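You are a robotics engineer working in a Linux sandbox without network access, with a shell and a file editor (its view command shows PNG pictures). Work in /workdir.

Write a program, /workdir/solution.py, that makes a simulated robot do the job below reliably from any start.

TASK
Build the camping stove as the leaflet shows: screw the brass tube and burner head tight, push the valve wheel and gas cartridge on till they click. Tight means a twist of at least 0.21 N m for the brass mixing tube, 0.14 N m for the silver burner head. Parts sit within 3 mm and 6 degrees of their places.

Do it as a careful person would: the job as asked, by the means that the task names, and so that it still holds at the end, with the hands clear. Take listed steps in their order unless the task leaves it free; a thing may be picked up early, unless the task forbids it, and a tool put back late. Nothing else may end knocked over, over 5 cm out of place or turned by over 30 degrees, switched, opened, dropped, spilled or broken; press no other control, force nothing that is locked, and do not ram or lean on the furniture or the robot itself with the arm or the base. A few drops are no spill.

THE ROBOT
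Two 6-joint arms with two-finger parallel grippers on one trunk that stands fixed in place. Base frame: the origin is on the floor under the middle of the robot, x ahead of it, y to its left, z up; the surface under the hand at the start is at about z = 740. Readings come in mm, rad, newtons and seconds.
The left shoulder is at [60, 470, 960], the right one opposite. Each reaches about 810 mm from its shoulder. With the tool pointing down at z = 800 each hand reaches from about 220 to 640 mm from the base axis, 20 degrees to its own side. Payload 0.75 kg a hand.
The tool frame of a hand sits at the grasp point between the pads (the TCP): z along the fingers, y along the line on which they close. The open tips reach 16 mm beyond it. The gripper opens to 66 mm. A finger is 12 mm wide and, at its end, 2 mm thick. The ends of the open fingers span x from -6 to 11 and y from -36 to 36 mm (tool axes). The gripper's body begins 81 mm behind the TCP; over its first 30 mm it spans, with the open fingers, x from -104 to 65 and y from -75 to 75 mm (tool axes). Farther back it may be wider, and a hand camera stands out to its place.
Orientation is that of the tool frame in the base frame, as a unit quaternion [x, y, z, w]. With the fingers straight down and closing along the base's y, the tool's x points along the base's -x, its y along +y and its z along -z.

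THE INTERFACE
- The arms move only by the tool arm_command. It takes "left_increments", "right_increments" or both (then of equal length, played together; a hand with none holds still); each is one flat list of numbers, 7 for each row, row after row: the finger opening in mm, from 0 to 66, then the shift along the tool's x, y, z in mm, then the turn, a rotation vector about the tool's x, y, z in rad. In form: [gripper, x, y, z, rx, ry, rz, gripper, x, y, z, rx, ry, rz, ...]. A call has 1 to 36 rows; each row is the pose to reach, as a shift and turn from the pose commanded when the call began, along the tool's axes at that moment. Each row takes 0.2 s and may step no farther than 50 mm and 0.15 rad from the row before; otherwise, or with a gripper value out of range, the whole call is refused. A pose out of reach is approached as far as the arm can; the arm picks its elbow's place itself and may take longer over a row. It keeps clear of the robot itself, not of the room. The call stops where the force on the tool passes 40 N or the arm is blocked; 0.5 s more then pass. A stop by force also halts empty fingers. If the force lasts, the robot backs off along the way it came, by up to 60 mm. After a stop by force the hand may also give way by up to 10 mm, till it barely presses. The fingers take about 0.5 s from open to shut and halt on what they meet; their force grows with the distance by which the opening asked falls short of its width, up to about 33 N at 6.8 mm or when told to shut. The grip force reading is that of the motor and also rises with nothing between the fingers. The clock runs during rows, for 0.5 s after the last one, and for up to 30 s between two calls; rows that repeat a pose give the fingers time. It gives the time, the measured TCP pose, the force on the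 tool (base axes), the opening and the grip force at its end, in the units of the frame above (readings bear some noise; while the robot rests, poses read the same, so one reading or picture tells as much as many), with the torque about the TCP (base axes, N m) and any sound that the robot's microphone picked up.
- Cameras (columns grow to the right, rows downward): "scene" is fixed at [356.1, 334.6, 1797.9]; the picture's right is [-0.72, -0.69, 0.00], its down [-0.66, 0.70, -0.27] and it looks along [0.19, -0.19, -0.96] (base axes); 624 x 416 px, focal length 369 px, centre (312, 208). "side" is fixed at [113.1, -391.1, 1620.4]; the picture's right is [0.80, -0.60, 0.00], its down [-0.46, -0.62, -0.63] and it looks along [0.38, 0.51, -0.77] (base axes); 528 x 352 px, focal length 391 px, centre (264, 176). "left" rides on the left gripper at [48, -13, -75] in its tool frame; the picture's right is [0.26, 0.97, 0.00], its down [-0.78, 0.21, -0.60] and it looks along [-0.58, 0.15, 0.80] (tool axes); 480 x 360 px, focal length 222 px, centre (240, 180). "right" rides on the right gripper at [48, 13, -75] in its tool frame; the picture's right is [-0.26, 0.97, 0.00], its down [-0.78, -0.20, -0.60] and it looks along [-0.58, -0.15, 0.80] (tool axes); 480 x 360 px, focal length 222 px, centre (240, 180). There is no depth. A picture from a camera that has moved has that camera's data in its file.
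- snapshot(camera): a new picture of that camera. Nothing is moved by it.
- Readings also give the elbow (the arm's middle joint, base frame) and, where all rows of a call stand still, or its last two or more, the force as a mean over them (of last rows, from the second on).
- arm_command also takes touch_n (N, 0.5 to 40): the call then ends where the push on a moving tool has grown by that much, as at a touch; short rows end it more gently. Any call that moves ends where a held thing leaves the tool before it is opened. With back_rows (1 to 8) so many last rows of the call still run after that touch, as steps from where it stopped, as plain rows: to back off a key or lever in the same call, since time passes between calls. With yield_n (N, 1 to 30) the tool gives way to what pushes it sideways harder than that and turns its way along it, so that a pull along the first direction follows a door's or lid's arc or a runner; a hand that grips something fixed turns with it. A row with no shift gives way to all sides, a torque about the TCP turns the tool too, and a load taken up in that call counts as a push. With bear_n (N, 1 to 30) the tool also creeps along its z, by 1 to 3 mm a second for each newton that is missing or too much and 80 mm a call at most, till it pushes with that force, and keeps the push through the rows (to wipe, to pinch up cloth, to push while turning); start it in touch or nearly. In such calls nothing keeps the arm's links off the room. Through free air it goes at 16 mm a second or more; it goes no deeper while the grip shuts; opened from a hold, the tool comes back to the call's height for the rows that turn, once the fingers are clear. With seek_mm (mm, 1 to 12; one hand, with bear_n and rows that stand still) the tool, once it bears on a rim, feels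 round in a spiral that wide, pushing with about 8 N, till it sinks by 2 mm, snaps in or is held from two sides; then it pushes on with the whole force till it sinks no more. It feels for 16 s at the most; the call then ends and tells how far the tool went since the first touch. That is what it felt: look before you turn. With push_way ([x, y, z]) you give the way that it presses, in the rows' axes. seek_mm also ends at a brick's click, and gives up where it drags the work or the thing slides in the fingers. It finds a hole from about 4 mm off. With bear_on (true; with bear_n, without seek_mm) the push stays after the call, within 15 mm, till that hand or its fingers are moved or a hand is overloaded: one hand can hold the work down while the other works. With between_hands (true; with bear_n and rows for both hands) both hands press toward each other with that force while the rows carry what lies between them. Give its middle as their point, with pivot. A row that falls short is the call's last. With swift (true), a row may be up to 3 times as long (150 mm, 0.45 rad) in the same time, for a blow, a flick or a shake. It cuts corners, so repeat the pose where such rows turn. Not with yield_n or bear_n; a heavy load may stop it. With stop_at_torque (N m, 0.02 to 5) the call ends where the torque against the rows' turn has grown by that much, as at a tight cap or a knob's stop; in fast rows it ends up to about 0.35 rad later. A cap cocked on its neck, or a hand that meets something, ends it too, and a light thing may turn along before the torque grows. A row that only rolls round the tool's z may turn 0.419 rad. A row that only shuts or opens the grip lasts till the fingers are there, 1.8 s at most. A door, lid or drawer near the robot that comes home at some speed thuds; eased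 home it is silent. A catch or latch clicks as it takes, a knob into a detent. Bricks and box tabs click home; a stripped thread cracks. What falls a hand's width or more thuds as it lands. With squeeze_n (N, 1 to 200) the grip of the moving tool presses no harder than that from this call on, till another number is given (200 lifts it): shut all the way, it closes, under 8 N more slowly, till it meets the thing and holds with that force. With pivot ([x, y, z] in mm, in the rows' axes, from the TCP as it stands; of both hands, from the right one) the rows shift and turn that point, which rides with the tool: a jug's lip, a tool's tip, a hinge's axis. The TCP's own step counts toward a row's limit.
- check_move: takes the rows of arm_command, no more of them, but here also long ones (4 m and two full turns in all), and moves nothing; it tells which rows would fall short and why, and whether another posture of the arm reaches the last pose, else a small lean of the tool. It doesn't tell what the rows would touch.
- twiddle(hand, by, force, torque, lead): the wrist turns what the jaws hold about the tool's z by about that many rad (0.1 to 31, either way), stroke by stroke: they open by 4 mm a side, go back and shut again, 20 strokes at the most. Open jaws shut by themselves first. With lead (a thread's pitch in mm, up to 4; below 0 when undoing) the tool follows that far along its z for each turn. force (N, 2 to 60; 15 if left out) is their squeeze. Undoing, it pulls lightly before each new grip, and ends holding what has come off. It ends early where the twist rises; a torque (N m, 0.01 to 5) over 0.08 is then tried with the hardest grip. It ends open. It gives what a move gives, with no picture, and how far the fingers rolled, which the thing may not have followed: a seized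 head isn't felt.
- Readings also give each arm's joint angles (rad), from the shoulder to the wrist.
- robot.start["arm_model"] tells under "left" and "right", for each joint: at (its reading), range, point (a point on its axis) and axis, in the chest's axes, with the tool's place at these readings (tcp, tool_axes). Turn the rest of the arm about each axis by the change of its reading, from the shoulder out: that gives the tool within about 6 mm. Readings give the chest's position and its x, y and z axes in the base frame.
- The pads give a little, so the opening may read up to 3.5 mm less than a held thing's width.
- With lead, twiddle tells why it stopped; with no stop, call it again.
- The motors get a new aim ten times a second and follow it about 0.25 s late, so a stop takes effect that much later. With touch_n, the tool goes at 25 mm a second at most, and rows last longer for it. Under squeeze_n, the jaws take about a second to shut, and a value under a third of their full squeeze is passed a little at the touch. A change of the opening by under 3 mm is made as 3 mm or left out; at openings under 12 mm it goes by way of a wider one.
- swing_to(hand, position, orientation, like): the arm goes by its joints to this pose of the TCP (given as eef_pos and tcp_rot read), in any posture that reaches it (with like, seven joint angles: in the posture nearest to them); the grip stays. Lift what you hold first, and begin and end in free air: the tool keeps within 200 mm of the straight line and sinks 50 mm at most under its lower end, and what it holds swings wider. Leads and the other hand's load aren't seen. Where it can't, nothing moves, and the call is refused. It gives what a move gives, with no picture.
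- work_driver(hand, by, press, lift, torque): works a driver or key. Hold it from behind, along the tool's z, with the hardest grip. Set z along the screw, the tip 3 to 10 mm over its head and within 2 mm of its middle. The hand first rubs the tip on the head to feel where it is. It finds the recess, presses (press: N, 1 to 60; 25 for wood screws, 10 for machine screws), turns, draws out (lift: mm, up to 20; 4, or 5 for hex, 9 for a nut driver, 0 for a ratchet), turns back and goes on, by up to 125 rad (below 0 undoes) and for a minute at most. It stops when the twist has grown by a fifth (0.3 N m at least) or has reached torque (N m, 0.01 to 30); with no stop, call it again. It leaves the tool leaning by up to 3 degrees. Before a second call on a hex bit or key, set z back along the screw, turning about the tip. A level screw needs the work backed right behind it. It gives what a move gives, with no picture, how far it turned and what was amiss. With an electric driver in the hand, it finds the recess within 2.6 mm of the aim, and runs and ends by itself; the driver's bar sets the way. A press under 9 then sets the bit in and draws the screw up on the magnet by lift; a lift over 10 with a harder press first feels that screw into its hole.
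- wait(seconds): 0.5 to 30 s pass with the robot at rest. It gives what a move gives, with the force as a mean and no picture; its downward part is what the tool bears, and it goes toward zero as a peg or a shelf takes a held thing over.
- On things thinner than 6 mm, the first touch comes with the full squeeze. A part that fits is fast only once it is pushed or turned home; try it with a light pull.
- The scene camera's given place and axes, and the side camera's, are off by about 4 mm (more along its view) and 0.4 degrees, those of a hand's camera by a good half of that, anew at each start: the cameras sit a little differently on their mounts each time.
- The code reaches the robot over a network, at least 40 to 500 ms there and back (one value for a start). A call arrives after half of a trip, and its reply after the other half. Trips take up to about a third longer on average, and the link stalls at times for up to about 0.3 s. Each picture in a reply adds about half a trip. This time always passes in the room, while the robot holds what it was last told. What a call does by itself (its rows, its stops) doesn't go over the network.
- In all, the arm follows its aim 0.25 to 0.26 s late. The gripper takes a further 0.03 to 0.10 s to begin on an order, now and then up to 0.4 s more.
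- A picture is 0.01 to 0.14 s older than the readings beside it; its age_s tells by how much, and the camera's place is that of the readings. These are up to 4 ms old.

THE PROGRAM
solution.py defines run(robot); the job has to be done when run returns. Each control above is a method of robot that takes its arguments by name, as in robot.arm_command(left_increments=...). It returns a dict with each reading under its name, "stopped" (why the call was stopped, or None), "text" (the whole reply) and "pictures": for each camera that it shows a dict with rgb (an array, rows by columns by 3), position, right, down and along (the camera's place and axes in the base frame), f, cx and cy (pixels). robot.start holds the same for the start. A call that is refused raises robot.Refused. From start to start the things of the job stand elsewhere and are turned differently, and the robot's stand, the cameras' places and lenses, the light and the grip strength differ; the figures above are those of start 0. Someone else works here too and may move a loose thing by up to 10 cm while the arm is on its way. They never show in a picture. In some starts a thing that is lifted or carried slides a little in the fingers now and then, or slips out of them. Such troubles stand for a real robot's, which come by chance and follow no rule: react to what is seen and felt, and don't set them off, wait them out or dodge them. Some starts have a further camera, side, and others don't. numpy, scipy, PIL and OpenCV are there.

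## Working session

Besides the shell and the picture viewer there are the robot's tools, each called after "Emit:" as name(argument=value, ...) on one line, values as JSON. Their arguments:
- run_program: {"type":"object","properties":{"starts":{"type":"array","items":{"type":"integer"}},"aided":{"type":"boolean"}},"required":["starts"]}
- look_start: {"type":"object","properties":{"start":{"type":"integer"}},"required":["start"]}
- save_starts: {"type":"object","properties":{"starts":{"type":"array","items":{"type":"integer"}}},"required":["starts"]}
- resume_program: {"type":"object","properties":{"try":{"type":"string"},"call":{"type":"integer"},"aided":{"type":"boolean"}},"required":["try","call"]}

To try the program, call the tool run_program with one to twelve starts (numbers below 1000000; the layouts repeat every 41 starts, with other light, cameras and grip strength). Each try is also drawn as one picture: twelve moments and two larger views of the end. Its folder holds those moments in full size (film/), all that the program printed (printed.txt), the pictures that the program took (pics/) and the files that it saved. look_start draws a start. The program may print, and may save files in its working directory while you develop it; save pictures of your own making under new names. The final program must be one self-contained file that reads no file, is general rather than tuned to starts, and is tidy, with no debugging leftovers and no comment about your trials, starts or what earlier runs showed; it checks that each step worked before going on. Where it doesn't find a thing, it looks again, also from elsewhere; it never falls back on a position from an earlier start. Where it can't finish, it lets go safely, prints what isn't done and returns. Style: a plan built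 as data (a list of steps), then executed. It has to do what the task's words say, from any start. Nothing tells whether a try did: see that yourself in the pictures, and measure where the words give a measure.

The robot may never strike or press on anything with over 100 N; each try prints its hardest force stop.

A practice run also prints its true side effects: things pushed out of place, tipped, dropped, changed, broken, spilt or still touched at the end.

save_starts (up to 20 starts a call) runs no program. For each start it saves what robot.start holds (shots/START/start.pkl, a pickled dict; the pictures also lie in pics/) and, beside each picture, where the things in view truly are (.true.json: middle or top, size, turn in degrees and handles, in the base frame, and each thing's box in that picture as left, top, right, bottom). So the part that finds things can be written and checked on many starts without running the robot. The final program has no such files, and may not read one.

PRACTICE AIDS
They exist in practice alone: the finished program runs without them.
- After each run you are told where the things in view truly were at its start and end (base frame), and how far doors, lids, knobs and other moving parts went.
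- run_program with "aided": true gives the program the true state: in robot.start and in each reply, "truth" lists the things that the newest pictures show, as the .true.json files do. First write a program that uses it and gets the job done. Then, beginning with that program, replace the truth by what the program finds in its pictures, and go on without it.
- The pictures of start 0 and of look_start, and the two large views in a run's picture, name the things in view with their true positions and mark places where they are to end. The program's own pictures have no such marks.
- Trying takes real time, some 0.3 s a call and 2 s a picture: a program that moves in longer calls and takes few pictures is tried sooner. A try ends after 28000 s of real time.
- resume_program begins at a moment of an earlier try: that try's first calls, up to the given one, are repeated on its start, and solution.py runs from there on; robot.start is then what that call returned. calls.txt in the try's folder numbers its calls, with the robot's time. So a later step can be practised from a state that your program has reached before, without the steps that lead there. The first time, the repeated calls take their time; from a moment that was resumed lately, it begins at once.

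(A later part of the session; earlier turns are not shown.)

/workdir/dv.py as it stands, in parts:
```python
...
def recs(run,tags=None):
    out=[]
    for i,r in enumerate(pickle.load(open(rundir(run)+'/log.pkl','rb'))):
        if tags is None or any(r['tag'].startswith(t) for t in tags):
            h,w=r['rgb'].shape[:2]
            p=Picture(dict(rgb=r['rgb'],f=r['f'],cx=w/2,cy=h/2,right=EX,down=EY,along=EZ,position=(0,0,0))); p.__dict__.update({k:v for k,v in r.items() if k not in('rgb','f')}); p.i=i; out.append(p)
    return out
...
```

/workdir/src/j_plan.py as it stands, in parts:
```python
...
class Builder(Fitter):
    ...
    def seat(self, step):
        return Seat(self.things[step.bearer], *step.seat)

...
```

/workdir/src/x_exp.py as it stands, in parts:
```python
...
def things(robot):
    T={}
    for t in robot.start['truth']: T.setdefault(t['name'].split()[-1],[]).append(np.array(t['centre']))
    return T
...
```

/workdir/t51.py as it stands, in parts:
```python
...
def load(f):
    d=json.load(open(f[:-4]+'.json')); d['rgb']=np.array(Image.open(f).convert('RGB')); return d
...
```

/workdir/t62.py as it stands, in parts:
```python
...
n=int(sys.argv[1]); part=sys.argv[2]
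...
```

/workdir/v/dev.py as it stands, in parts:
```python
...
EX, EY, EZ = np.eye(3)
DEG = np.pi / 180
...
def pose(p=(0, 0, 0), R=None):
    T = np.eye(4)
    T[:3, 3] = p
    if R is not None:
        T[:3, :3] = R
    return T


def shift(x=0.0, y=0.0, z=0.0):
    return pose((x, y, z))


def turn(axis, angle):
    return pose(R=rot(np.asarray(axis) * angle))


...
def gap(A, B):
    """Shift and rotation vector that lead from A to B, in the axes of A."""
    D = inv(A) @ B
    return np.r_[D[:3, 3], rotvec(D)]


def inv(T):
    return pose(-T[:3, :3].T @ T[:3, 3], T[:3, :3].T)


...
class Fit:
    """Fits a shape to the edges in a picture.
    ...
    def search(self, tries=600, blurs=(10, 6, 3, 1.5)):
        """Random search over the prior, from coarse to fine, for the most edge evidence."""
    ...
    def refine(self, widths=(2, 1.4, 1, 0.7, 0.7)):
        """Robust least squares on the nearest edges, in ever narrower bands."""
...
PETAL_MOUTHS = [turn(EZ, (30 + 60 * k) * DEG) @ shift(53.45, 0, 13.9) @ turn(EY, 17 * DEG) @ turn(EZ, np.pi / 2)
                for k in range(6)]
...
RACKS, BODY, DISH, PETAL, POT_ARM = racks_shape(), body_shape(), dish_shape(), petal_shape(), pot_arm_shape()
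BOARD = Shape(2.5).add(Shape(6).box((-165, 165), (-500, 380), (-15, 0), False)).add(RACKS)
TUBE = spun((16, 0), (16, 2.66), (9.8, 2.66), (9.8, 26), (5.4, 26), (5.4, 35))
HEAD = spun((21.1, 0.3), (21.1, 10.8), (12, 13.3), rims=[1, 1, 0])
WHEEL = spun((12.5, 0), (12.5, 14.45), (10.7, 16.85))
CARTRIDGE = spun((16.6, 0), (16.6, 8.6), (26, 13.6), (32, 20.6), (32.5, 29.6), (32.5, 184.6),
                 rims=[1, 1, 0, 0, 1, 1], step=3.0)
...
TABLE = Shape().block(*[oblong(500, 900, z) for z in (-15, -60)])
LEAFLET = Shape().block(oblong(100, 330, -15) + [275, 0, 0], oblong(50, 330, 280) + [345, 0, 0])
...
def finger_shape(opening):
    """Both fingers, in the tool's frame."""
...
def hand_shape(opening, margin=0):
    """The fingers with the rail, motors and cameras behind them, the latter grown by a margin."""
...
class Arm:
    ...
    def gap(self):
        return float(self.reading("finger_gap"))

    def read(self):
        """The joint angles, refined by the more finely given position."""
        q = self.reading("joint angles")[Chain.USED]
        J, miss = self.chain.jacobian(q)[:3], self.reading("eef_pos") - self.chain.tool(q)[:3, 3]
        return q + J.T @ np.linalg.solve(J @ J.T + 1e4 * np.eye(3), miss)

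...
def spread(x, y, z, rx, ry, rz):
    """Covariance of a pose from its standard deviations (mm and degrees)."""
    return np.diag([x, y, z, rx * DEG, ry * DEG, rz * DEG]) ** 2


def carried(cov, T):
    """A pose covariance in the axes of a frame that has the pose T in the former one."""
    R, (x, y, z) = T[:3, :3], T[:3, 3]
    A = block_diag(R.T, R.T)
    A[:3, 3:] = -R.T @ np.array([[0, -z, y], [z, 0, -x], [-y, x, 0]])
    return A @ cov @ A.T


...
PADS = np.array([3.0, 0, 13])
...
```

```bash
cd /workdir && export OMP_NUM_THREADS=1 && cat >> dv.py <<'E'
SHAPES=lambda n:{'tab':TABLE,'lea':LEAFLET,'boa':BOARD,'bod':BODY,'car':CARTRIDGE,'dis':DISH,'tub':TUBE,'hea':HEAD,'whe':WHEEL,'pet':PETAL,'pot':POT_ARM}[n[:3]]
def scr(p,without):
    back=inv(p.cam)
    s=[(finger_shape(round(p.gap)),back@p.tool,1.5),(hand_shape(round(p.ogap)),back@p.otool,1.5)]
    return s+[(SHAPES(n),back@T,-0.15) for n,T in p.things.items() if n not in without and n not in('table','leaflet')]
def refit(p,name,T,cov):
    a,b=(Fit(p,SHAPES(name),inv(p.cam)@T,cov,scr(p,[name])) for _ in range(2))
    return max(a.search().refine(),b.search(blurs=[1.5]).refine(),key=lambda f:f.merit)
def inhand(rest,slide,swing): return carried(spread(slide,0.2,slide,0.3,swing,0.3),pose(-PADS)@rest)
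E
cat > t66.py <<'E'
exec(open('dv.py').read())
out=[]
for run in sys.argv[2:]:
    for p in recs(run,('pet','pot')):
        for f in p.fits:
            if f[0]==p.tag and p.gap<5:
                T=p.things[p.tag]; rest=inv(p.tool)@T
                base=inhand(rest,.55,.8)+spread(.1,.3,.1,.3,.1,.3)
                a=refit(p,p.tag,T,base); b=refit(p,p.tag,T,base+inhand(rest,5,3))
                out.append((run,p.i,p.tag,a.count,f[3],a.support,b.support,b.x[0],b.x[2],b.x[4]/DEG)); break
pickle.dump(out,open(sys.argv[1],'wb'))
E
R=($(ls -d runs/05[56]_* | xargs -n1 basename)); python t66.py v/a66.pkl ${R[@]:0:12} & python t66.py v/b66.pkl ${R[@]:12}; wait; python - <<'E'
import pickle,numpy as np
o=pickle.load(open('/workdir/v/a66.pkl','rb'))+pickle.load(open('/workdir/v/b66.pkl','rb'))
print(len(o),np.percentile([x[6]-x[5] for x in o],[10,50,75,90,95]).round(3))
for x in sorted(o,key=lambda x:x[5]-x[6])[:40]: print(x[0][-3:],x[1],x[2],x[3],np.round(x[4:],2))
E
```

```text
502 [-0.005  0.013  0.036  0.073  0.109]
823 270 petal 3 46 [ 0.45  0.39  0.74 -4.95 -4.91  0.86]
823 271 petal 3 48 [ 0.46  0.47  0.78 -3.73 -3.35 -1.11]
841 159 petal 5 77 [ 0.47  0.46  0.73 -1.25 -5.69  0.24]
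823 301 petal 6 50 [ 0.47  0.45  0.71  4.96 -5.05 -0.65]
935 157 petal 5 62 [ 0.52  0.52  0.77  0.47 -3.74  2.25]
857 125 petal 4 52 [ 0.5   0.5   0.74  2.18 -6.26 -0.16]
823 300 petal 6 51 [ 0.42  0.34  0.58  4.02 -6.24  0.07]
823 275 petal 3 56 [ 0.54  0.56  0.78 -2.85 -3.6  -0.07]
857 126 petal 4 53 [ 0.51  0.51  0.73  2.31 -4.75  0.05]
841 160 petal 5 78 [ 0.57  0.57  0.78 -0.8  -5.82  0.35]
813 87 pot arm 1 79 [ 0.61  0.61  0.8  -2.62 -1.99 -0.24]
823 274 petal 3 55 [ 0.58  0.59  0.77 -2.05 -4.36 -0.5 ]
813 88 pot arm 1 81 [ 0.51  0.51  0.69 -1.49 -3.16 -0.14]
826 146 petal 4 54 [ 0.6   0.62  0.78  1.32 -3.4  -0.15]
826 157 petal 5 82 [ 0.43  0.63  0.79  0.48 -4.24  0.04]
771 135 petal 2 54 [ 0.58  0.58  0.72  0.86 -4.83 -1.81]
786 101 pot arm 3 16 [ 0.64  0.63  0.78 -1.53  0.37  0.91]
752 134 petal 2 51 [ 0.68  0.68  0.81  1.09  1.77 -0.51]
935 158 petal 5 60 [ 0.51  0.59  0.73  0.65 -2.78  2.49]
771 136 petal 2 54 [ 0.63  0.64  0.77 -0.16 -4.47 -0.9 ]
752 163 petal 6 51 [ 0.65  0.62  0.74 -2.04  1.35 -0.34]
935 109 pot arm 2 29 [ 0.56  0.58  0.7  -4.24  1.13  2.87]
765 99 pot arm 2 29 [ 0.75  0.68  0.79 -0.26 -0.47  0.17]
797 127 petal 3 51 [ 0.65  0.66  0.77 -1.49  0.51  3.22]
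826 145 petal 4 54 [ 0.62  0.63  0.75 -0.01 -5.73  0.35]
855 146 petal 6 53 [ 0.68  0.67  0.78 -1.83  1.    0.88]
767 115 petal 2 49 [ 0.68  0.68  0.79  0.92  2.78 -1.47]
853 149 petal 4 49 [ 0.73  0.69  0.8  -2.76 -0.69  0.73]
891 141 petal 2 60 [ 0.6   0.59  0.7   1.93  0.22 -2.43]
797 128 petal 3 51 [ 0.6   0.59  0.7  -2.05  0.34  3.86]
857 130 petal 4 51 [ 0.52  0.52  0.62  0.17 -0.4   5.38]
855 145 petal 6 53 [ 0.67  0.66  0.76 -2.21 -0.34  0.56]
891 152 petal 3 51 [ 0.67  0.68  0.78  2.39 -0.53 -0.99]
769 88 pot arm 2 27 [ 0.75  0.68  0.78 -0.95 -1.04  0.18]
841 145 petal 3 53 [ 0.71  0.7   0.79  2.29 -0.41 -1.87]
797 118 petal 2 53 [ 0.69  0.69  0.78 -2.32 -0.92  4.6 ]
768 137 petal 4 54 [ 0.67  0.68  0.77  1.92  1.28 -1.03]
826 124 petal 1 74 [ 0.78  0.78  0.87  3.11  0.63 -1.85]
752 122 petal 1 68 [ 0.75  0.74  0.83  0.99 -1.6  -3.19]
823 280 petal 3 91 [ 0.68  0.68  0.77 -3.48  1.34  2.98]
```

```bash
cd /workdir && for rs in "056_start841:petal 5" "056_start935:petal 5" "056_start826:petal 5" "055_start813:pot arm 1"; do r=${rs%%:*}; s=${rs##*:}; echo == $rs; awk -v s="STEP $s" '/STEP/{f=index($0,s)} f' runs/$r/notes.txt | grep "toward\|shown\|seated\|direct\|relay" | cut -c1-110 | tail -n 9; done; python - <<'E'
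exec(open('/workdir/dv.py').read())
R=recs('056_start857')
for i in (128,132):
    p=R[i]; T=p.things['petal 4']; rest=inv(p.otool)@T
    across=spread(0.8,0.8,0.8,.4,.4,.4)
    for ang in (0,-20,20,-40,40):
        S=p.otool@pose(PADS)@turn(EY,ang*DEG)@pose(-PADS)@rest
        a,b=(Fit(p,PETAL,inv(p.cam)@S,inhand(rest,5,12.5)+2*across,[(finger_shape(round(p.gap)),inv(p.cam)@p.tool,1.5),(hand_shape(round(p.ogap)),inv(p.cam)@p.otool,1.5)]) for _ in range(2))
        f=max(a.search().refine(),b.search(blurs=[1.5]).refine(),key=lambda f:f.merit)
        print(i,ang,round(f.support,2),f.count,gap(T,p.cam@f.T)*[1,1,1,57,57,57])
seatT=None
for i in (135,163,164,165):
    p=R[i]; seat=p.things['dish']@PETAL_MOUTHS[0]@shift(z=-10)
    res=[]
    for x in (-15,0,15):
      for y in (-5,0,5):
        f=refit(p,'petal 4',seat@shift(x,y,0),spread(7,3,2,8,8,12))
        res.append((round(f.support,2),f.count,x,y,gap(seat,p.cam@f.T)*[1,1,1,57,57,57]))
    for r in sorted(res,key=lambda r:-r[0])[:3]: print(i,r)
E
```

```text
== 056_start841:petal 5
[2215]   shown 0 [ 1.09  0.05  0.49  0.02 -0.15 -0.02]
[2222] direct 1.27 stretch 570.29 tilt 49.86 lean 0.0
[2244]   toward [0. 0.] 20 -> [ 0.61 -0.   16.77  0.07 -0.51 -0.19] [22.5 -5.9 -5.5]
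[2246]   toward [0. 0.] 15 -> [ 0.95  0.   14.08  0.04 -0.56 -0.09] [24.7 -7.1 -5. ]
[2255]   toward [0. 0.] 4 -> [ 0.34  0.53  5.33  0.18 -0.2  -0.05] [23.2 -6.4 -4.4]
[2257]   toward [0. 0.] 1 -> [ 0.32  0.23  5.29  0.13 -0.09  0.07] [19.5 -5.  -3. ]
[2259]   toward [0.11 0.08] -1 -> [ 0.18 -0.26  5.47  0.47  0.94  0.47] [15.8 -1.1  8.9]
[2260]   toward [ 0.06 -0.09] -3 -> [ 0.04 -0.16  5.47  0.59  1.27  0.55] [ 6.8 -0.1  9.5]
[2266] seated petal 5 [ 0.02  0.55 -0.38  5.05 -1.21 -0.18] [0.46 1.38] 0.74
== 056_start935:petal 5
  r shown n107 sup0.81 z0.4 [ 2.09 -0.2   0.8  -0.   -0.15 -0.  ] #156
[1876]   shown 0 [ 1.12 -0.01  0.36 -0.   -0.32 -0.01]
[1884] direct 0.34 stretch 560.79 tilt 19.63 lean 0.0
[1900]   toward [0. 0.] 20 -> [-0.48  0.22 17.73  0.06 -0.09 -0.  ] [ 20.8 -12.5  -2.4]
[1901]   toward [0. 0.] 15 -> [ 0.37 -0.24 13.61  0.05 -0.09 -0.  ] [ 19.5 -12.6  -1.9]
[1905]   toward [0. 0.] 4 -> [ 0.38 -0.02  5.18 -0.03 -0.01  0.17] [ 19.6 -11.8  -0.9]
[1907]   toward [ 0.13 -0.01] -1 -> [-0.04 -0.79  5.33  0.03  0.71  0.6 ] [13.3 -6.7 11.1]
[1908]   toward [-0.01 -0.26] -3 -> [-0.21 -0.89  5.34 -0.05  0.82  0.29] [ 7.1 -3.4 11.4]
[1913] seated petal 5 [ 0.    0.59  0.14  5.32 -0.61 -0.27] [0.68 0.78] 0.77
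== 056_start826:petal 5
  r shown n103 sup0.81 z0.3 [ 1.23  0.11  0.74  0.05  0.12 -0.01] #155
[1887]   shown 0 [ 0.61  0.02  0.35  0.02 -0.03 -0.01]
[1895] direct 1.18 stretch 581.11 tilt 29.95 lean 0.0
[1916]   toward [0. 0.] 20 -> [-0.44 -1.72 19.97 -0.48 -0.43  0.19] [0.1 0.4 1.2]
[1918]   toward [0. 0.] 15 -> [ 0.65 -0.99 14.44  0.08 -0.25  0.15] [27.8 -8.2 -4.4]
[1926]   toward [0. 0.] 4 -> [ 0.06  0.43  4.74 -0.09  0.11  0.05] [26.4 -7.9 -3. ]
[1928]   toward [0.02 0.14] -1 -> [ 0.11 -0.68  4.47 -0.02  0.78  0.51] [ 9.2 -1.8  7.6]
[1930]   toward [ 0.04 -0.23] -3 -> [-0.02 -0.6   4.44 -0.08  0.71  0.48] [-3.4  2.3  9.1]
[1936] seated petal 5 [-0.14  0.52  0.3   5.42  0.38 -0.11] [0.58 0.79] 0.77
== 055_start813:pot arm 1
[1190]   shown 0 [ 0.35  0.01  0.    0.01 -0.39 -0.01]
[1197] direct 0.04 stretch 553.93 tilt 0.15 lean 0.0
[1209]   toward [0. 0.] 21 -> [ 2.33  0.28 21.46  0.04 -0.27 -0.02] [ 1.9 -1.5  4. ]
[1210]   toward [0. 0.] 16 -> [-2.08  0.48 13.42  0.13  0.41 -0.06] [ 9.7 -6.2  4.8]
[1216]   toward [0. 0.] 5 -> [ 0.31  0.18  7.35 -0.08 -0.    0.14] [ 2.7 -2.8  3.7]
[1218]   toward [0. 0.] 2 -> [ 0.07 -0.01  4.51  0.06  0.11  0.2 ] [-2.5  1.9  2.7]
[1220]   toward [ 0.02 -0.  ] -1 -> [0.87 0.04 2.08 0.15 0.04 0.14] [ 2.4 -0.9  6.8]
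[1221]   toward [0.29 0.01] -3 -> [ 1.87 -0.16  1.94 -0.17 -0.27 -0.07] [10.9 -7.8 10.8]
[1226] seated pot arm 1 [ 0.31  0.32  0.1   3.21 -5.62 -0.19] [0.91 0.71] 0.83
128 0 0.39 116 [ 6.21  0.19 -5.02 -0.01 -5.13  0.01]
128 -20 0.36 122 [-19.28  -0.11  -2.87   0.16  33.93  -0.01]
128 20 0.84 113 [ 18.96   0.54   1.84  -0.15 -25.35  -0.04]
128 -40 0.34 116 [-14.4    0.07   4.14   0.13  28.59  -0.  ]
128 40 0.84 113 [ 18.97   0.54   1.85  -0.15 -25.4   -0.03]
132 0 0.43 115 [ 9.48  0.3  -3.98 -0.05 -6.46  0.02]
132 -20 0.43 101 [ 4.66  0.89  3.77 -0.22 45.32  0.27]
132 20 0.8 109 [ 28.19   0.84   9.09   0.1  -40.38  -0.15]
132 -40 0.41 112 [ 4.36  0.9   4.12 -0.21 46.47  0.2 ]
132 40 0.8 109 [ 28.19   0.85   9.11   0.09 -40.43  -0.14]
135 (np.float64(0.58), 114, -15, -5, array([-4.76,  1.54,  0.82,  8.7 ,  6.48,  1.37]))
135 (np.float64(0.58), 115, -15, 0, array([-4.38,  1.61,  0.67,  8.79,  5.55,  1.31]))
135 (np.float64(0.58), 110, 0, -5, array([-3.36,  1.6 ,  0.85,  8.71,  3.85,  1.28]))
163 (np.float64(0.47), 109, -15, 5, array([ -9.74,   3.85,   0.05, -21.55,   9.19,  -0.85]))
163 (np.float64(0.46), 140, 0, -5, array([ 15.84,  -3.82,  -1.97,   3.45, -13.56,  18.35]))
163 (np.float64(0.45), 137, 15, -5, array([ 15.68,  -3.81,  -2.12,   5.83, -15.12,  17.61]))
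164 (np.float64(0.52), 98, 15, 5, array([ 3.46,  4.05,  0.17,  3.78, -0.39,  0.73]))
164 (np.float64(0.51), 95, 0, 0, array([ 3.34,  3.52, -0.73,  3.6 , -0.7 ,  1.31]))
164 (np.float64(0.51), 98, 0, 5, array([ 3.41,  4.09,  0.25,  3.78, -0.27,  0.69]))
165 (np.float64(0.64), 65, -15, -5, array([-22.88,   2.2 ,  -0.67,  -6.57,  -8.54,   0.04]))
165 (np.float64(0.64), 77, -15, 0, array([-20.17,   2.33,  -0.51,  -6.46,  -5.37,  -0.27]))
165 (np.float64(0.57), 87, -15, 5, array([-22.79,   2.87,  -0.4 ,  -6.08,  -0.88,  -1.04]))
```

```bash
cd /workdir && wc -l src/* && cat src/f_bench.py
```

```text
   226 src/a_geom.py
   169 src/b_vis.py
    78 src/c_kin.py
   124 src/d_things.py
     1 src/e0.py
     1 src/e14.py
    45 src/e15.py
    17 src/e16.py
    17 src/e17.py
    26 src/e18.py
    15 src/e19.py
     9 src/e20.py
    12 src/e21.py
     6 src/e22.py
   319 src/e_arm.py
    41 src/explib.py
   255 src/f_bench.py
   264 src/g_grasp.py
   207 src/h_find.py
   527 src/i_skill.py
   252 src/j_plan.py
    65 src/x_dev.py
    49 src/x_exp.py
  2725 total


# ---------------------------------------------------------------- the bench
def spread(x, y, z, rx, ry, rz):
    """Covariance of a pose from its standard deviations (mm and degrees)."""
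    return np.diag([x, y, z, rx * DEG, ry * DEG, rz * DEG]) ** 2


def carried(cov, T):
    """A pose covariance in the axes of a frame that has the pose T in the former one."""
    R, (x, y, z) = T[:3, :3], T[:3, 3]
    A = block_diag(R.T, R.T)
    A[:3, 3:] = -R.T @ np.array([[0, -z, y], [z, 0, -x], [-y, x, 0]])
    return A @ cov @ A.T


FIRM = spread(0.1, 0.1, 0.1, 0.1, 0.1, 0.1)


class Thing:
    """A thing with its pose on what bears it: the board, another thing, or a hand."""

    def __init__(self, name, shape, T, landmark=False, lost=False):
        self.name, self.shape, self.landmark = name, shape, landmark
        self.bearer, self.rest, self.cov, self.lost = None, T, FIRM, lost
        self.misses = []  # spots beside its seat's axis at which it has stood on the rim

    @property
    def holder(self):
        return self.bearer if isinstance(self.bearer, Arm) else None

    @property
    def T(self):
        if self.bearer is None:
            return self.rest
        return (self.holder.tool() if self.holder else self.bearer.T) @ self.rest

    @property
    def spot(self):
        """The point of the board under the thing's middle."""
        return put(self.T, self.shape.ball[0]) * [1, 1, 0]

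    @property
    def height(self):
        """How far the thing's lowest point is above the board."""
        return put(self.T, self.shape.skin)[:, 2].min()

    def within(self, other):
        """Whether this is the other thing or is borne by it."""
        return self is other or isinstance(self.bearer, Thing) and self.bearer.within(other)

    def lay(self, bearer, cov, T=None):
        T = self.T if T is None else T
        self.bearer, self.rest, self.cov, self.lost = bearer, np.eye(4), cov, False
        self.rest = inv(self.T) @ T

    def lose(self):
        """Notes that the thing has to be looked for; till then it counts as lying under its last place."""
        self.lay(None, spread(5, 5, 1, 1, 1, 5), shift(z=-self.height) @ self.T)
        self.lost = True

    def relabel(self, S):
        """Counts the thing as turned by S, which leaves it looking the same."""
        self.rest, self.cov = self.rest @ S, carried(self.cov, S)


class Bench:
    """What is known of the things, and the means to look at them and to keep clear of them."""

    def __init__(self, robot):
        self.robot, self.sounds = robot, []
        self.arms = self.left, self.right = [Arm(robot, side, self.sounds) for side in ("left", "right")]
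        self.things = {}
        self.add("table", TABLE, np.eye(4))
        self.add("leaflet", LEAFLET, np.eye(4))
        self.add("board", BOARD, np.eye(4), landmark=True)
        self.add("body", BODY, np.eye(4), landmark=True)
        self.add("cartridge", CARTRIDGE, shift(115, -141.9, 32.5) @ turn(EX, np.pi / 2))
        for name, shape in (("dish", DISH), ("tube", TUBE), ("head", HEAD), ("wheel", WHEEL)):
            self.add(name, shape, shift(z=-500), lost=True)
        for k, T in enumerate(PETAL_RACKS):
            self.add(f"petal {k + 1}", PETAL, T @ turn(EX, 2.16 * DEG), landmark=True)
        for k, T in enumerate(ARM_RACKS):
            self.add(f"pot arm {k + 1}", POT_ARM, T @ turn(EX, 2.4 * DEG), landmark=True)

    def add(self, name, *args, **options):
        self.things[name] = Thing(name, *args, **options)

    def other(self, arm):
        return self.left if arm is self.right else self.right

    def shift_board(self, T):
        """Notes where the board lies in the base frame."""
        for arm in self.arms:
            arm.board = pose(T[:3, 3], rot(EZ * rotvec(T)[2]))

    @contextmanager
    def supposing(self, places):
        """Lets the planning go on as if some loose things had other poses."""
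        before = {thing: thing.rest for thing in places}
        try:
            for thing, T in places.items():
                thing.rest = T
            yield
        finally:
            for thing, T in before.items():
                thing.rest = T

    def snapped(self):
        """Whether a catch has been heard to take, and not to come undone since."""
        return self.sounds[-1:] == ["snap"]

    # Looking.
    def picture(self, camera):
        return Picture(self.robot.snapshot(camera=camera)["pictures"][camera])

    def screens(self, arm, without):
        back = inv(arm.camera())
        screens = [(shape(round(a.gap)), back @ a.tool(), 1.5)
                   for shape, a in ((finger_shape, arm), (hand_shape, self.other(arm)))]
        for thing in self.things.values():
            if thing not in without and thing.shape not in (TABLE, LEAFLET):
                doubt = np.sqrt(np.trace(thing.cov[:3, :3]))
                screens.append((thing.shape, back @ thing.T, -0.15 if doubt < 1 else min(doubt, 4)))
        return screens

    def look(self, arm):
        """Takes a picture with the hand's camera and learns from the landmarks where the hand is."""
        picture = self.picture(arm.side)
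        arm.q = arm.chain.solve(picture.given @ inv(arm.mount), arm.q)
        landmarks = [thing for thing in self.things.values() if thing.landmark]
        shape = Shape(2.5)
        for thing in landmarks:
            shape.add(thing.shape, thing.T)
        J = arm.expect()
        blur = carried(spread(0.1, 0.1, 0.2, 0.04, 0.04, 0.04), inv(arm.camera()))
        fit = Fit(picture, shape, inv(arm.camera()), J @ arm.cov @ J.T + blur, self.screens(arm, landmarks))
        fit.search(1200).refine()
        picture.located = fit.support > 0.5 and fit.count > 40 and fit.surprise < 6
        if picture.located:
            arm.learn(fit, J)
        TRACE("look", arm, fit)
        return picture

    def fit(self, arm, picture, thing, T=None, cov=None):
        """Fits a thing, with all that it bears, to the hand's picture, near where it is expected."""
        T, cov = thing.T if T is None else T, thing.cov if cov is None else cov
        parts = [part for part in self.things.values() if part.within(thing)]
        shape = Shape(thing.shape.step)
        for part in parts:
            shape.add(part.shape, inv(thing.T) @ part.T)
        wide, narrow = (Fit(picture, shape, inv(arm.camera()) @ T, cov, self.screens(arm, parts)) for _ in range(2))
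        # Print and clutter may lead the coarse search astray.
        return max(wide.search().refine(), narrow.search(blurs=[1.5]).refine(), key=lambda fit: fit.merit)

    def measure(self, arm, picture, thing, *doubts, least=0.55):
        """Corrects a thing's pose from the hand's picture; tells whether it was there.

        Each further doubt is granted only if it leads to a clearly better fit.
        """
        best = None
        for doubt in doubts:
            if best is None or best.support < 0.68:
                fit = self.fit(arm, picture, thing, cov=thing.cov + doubt)
                TRACE(thing.name, arm, fit)
                if fit.count >= 15 and fit.support > (best.support + 0.07 if best else least):
                    best = fit
        if best:
            thing.rest, thing.cov = thing.rest @ nudge(best.x), best.cov
        return bool(best)

    # Keeping clear.
    def clearance(self, arm, q, opening=None, load=None, ignore=(), limit=30.0):
        """The least distance from the arm, and from a load (shape, pose in the tool), to other things."""
        T = arm.tool(q)
        bodies = [(hand_shape(round(arm.opening if opening is None else opening)), T)]
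        if load:
            bodies.append((load[0], T @ load[1]))
        others = [(thing.shape, thing.T) for thing in self.things.values()
                  if thing not in ignore and thing.bearer is not arm]
        other = self.other(arm)
        if other not in ignore:
            others.append((hand_shape(round(other.gap), 25), other.tool()))
        frames = [inv(arm.board) @ F for F in arm.chain.frames(q)]
        links = np.linspace(frames[2][:3, 3], frames[4][:3, 3], 16)
        for shape, S in others:
            for body, B in bodies:
                limit = apart(body, B, shape, S, limit)
            limit = min(limit, shape.distance(put(inv(S), links), limit + 32) - 32)
        return limit

    def clear(self, arm, a, b, margin):
        """Whether the straight way between two postures keeps the margin, or gains it from its ends."""
        load = arm.held and (arm.held.shape, arm.held.rest)
        length = np.abs(b - a) @ [650, 650, 500, 250, 250, 110]
        ends = [min(margin, self.clearance(arm, q, load=load, limit=margin + 60)) for q in (a, b)]
        done = 0.0
        while done < length:
            wanted = min(margin, *(end - 2 + 0.06 * max(0, far - 60) for end, far in zip(ends, (done, length - done))))
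            room = self.clearance(arm, a + (b - a) * done / length, load=load, limit=margin + 60)
            if room < wanted:
                return False
            done += max(12, 1.5 * (room - wanted))
        return True

    def detours(self, arm, q):
        """Postures by way of which a hand may leave or reach the posture q; the nearest first."""
        T = arm.tool(q)
        ways = [-T[:3, 2], EZ] + ([(T @ arm.held.rest)[:3, 2]] if arm.held else [])
        near = [arm.solve(pose(way * far) @ T, q) for far in (30, 55, 100) for way in ways]
        near += [q + [0, -k * share, k * (share - 1), 0, k, 0] for k in (0.12, 0.3, 0.5) for share in (1, 1.6)]
        return sorted((p for p in near if p is not None), key=lambda p: np.abs(p - q).sum())

    def route(self, arm, goal, margin=20):
        """A way through free air to a posture: straight, or with a detour at either end."""
        rng, ends = np.random.default_rng(2), []
        for q in (arm.q, goal):
            near = self.detours(arm, q)
            near += [near[rng.integers(len(near))] + rng.normal(0, [0.1, 0.15, 0.2, 0.2, 0.3, 0.2]) for _ in range(25)]
            ends.append([tuple(q)] + [tuple(p) for p in near if arm.chain.easy(p)])

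        @lru_cache(None)
        def clear(a, b):
            return a == b or self.clear(arm, np.array(a), np.array(b), margin)

        for i, j in sorted(np.ndindex(*map(len, ends)), key=sum)[:300]:
            up, down = ends[0][i], ends[1][j]
            if clear(ends[0][0], up) and clear(down, ends[1][0]) and clear(up, down):
                NOTE("route", i, j) if i + j > 8 else None
                return np.array(list(dict.fromkeys([ends[0][0], up, down, ends[1][0]])))
        raise Trouble(f"there is no free way for the {arm.side} hand")

    def travel(self, arm, goal):
        stops = self.route(arm, goal)
        arm.follow([q for a, b in zip(stops, stops[1:]) for q in np.linspace(a, b, 9)[1:]])

    def park(self, arm):
        """Takes a hand up and out to its own side, where it hides nothing from the fixed cameras."""
        if np.abs(arm.parking - arm.q).max() > 0.1:
            self.travel(arm, arm.parking)

    def viewpoint(self, arm, point, heading, tilt, distance, row=100):
        """The posture in which the camera sees a point from that far, or None."""
        q = arm.solve(arm.viewing(point, heading, tilt, distance, row))
        load = arm.held and (arm.held.shape, arm.held.rest)
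        return q if q is not None and self.clearance(arm, q, load=load) > 15 else None

    def visit(self, arm, point, heading, tilt, distance):
        """Goes to see a point about from there (heading is off the shoulder's bearing); tells whether it can."""
        views = (self.viewpoint(arm, point, arm.bearing(point) + heading * share, tilt + more, distance + farther)
                 for farther in (0, 60) for share in (1, 0.7, 0.4) for more in np.arange(0, 1.1, 0.2))
        q = next((q for q in views if q is not None), None)
        if q is not None:
            self.travel(arm, q)
        return q is not None
```

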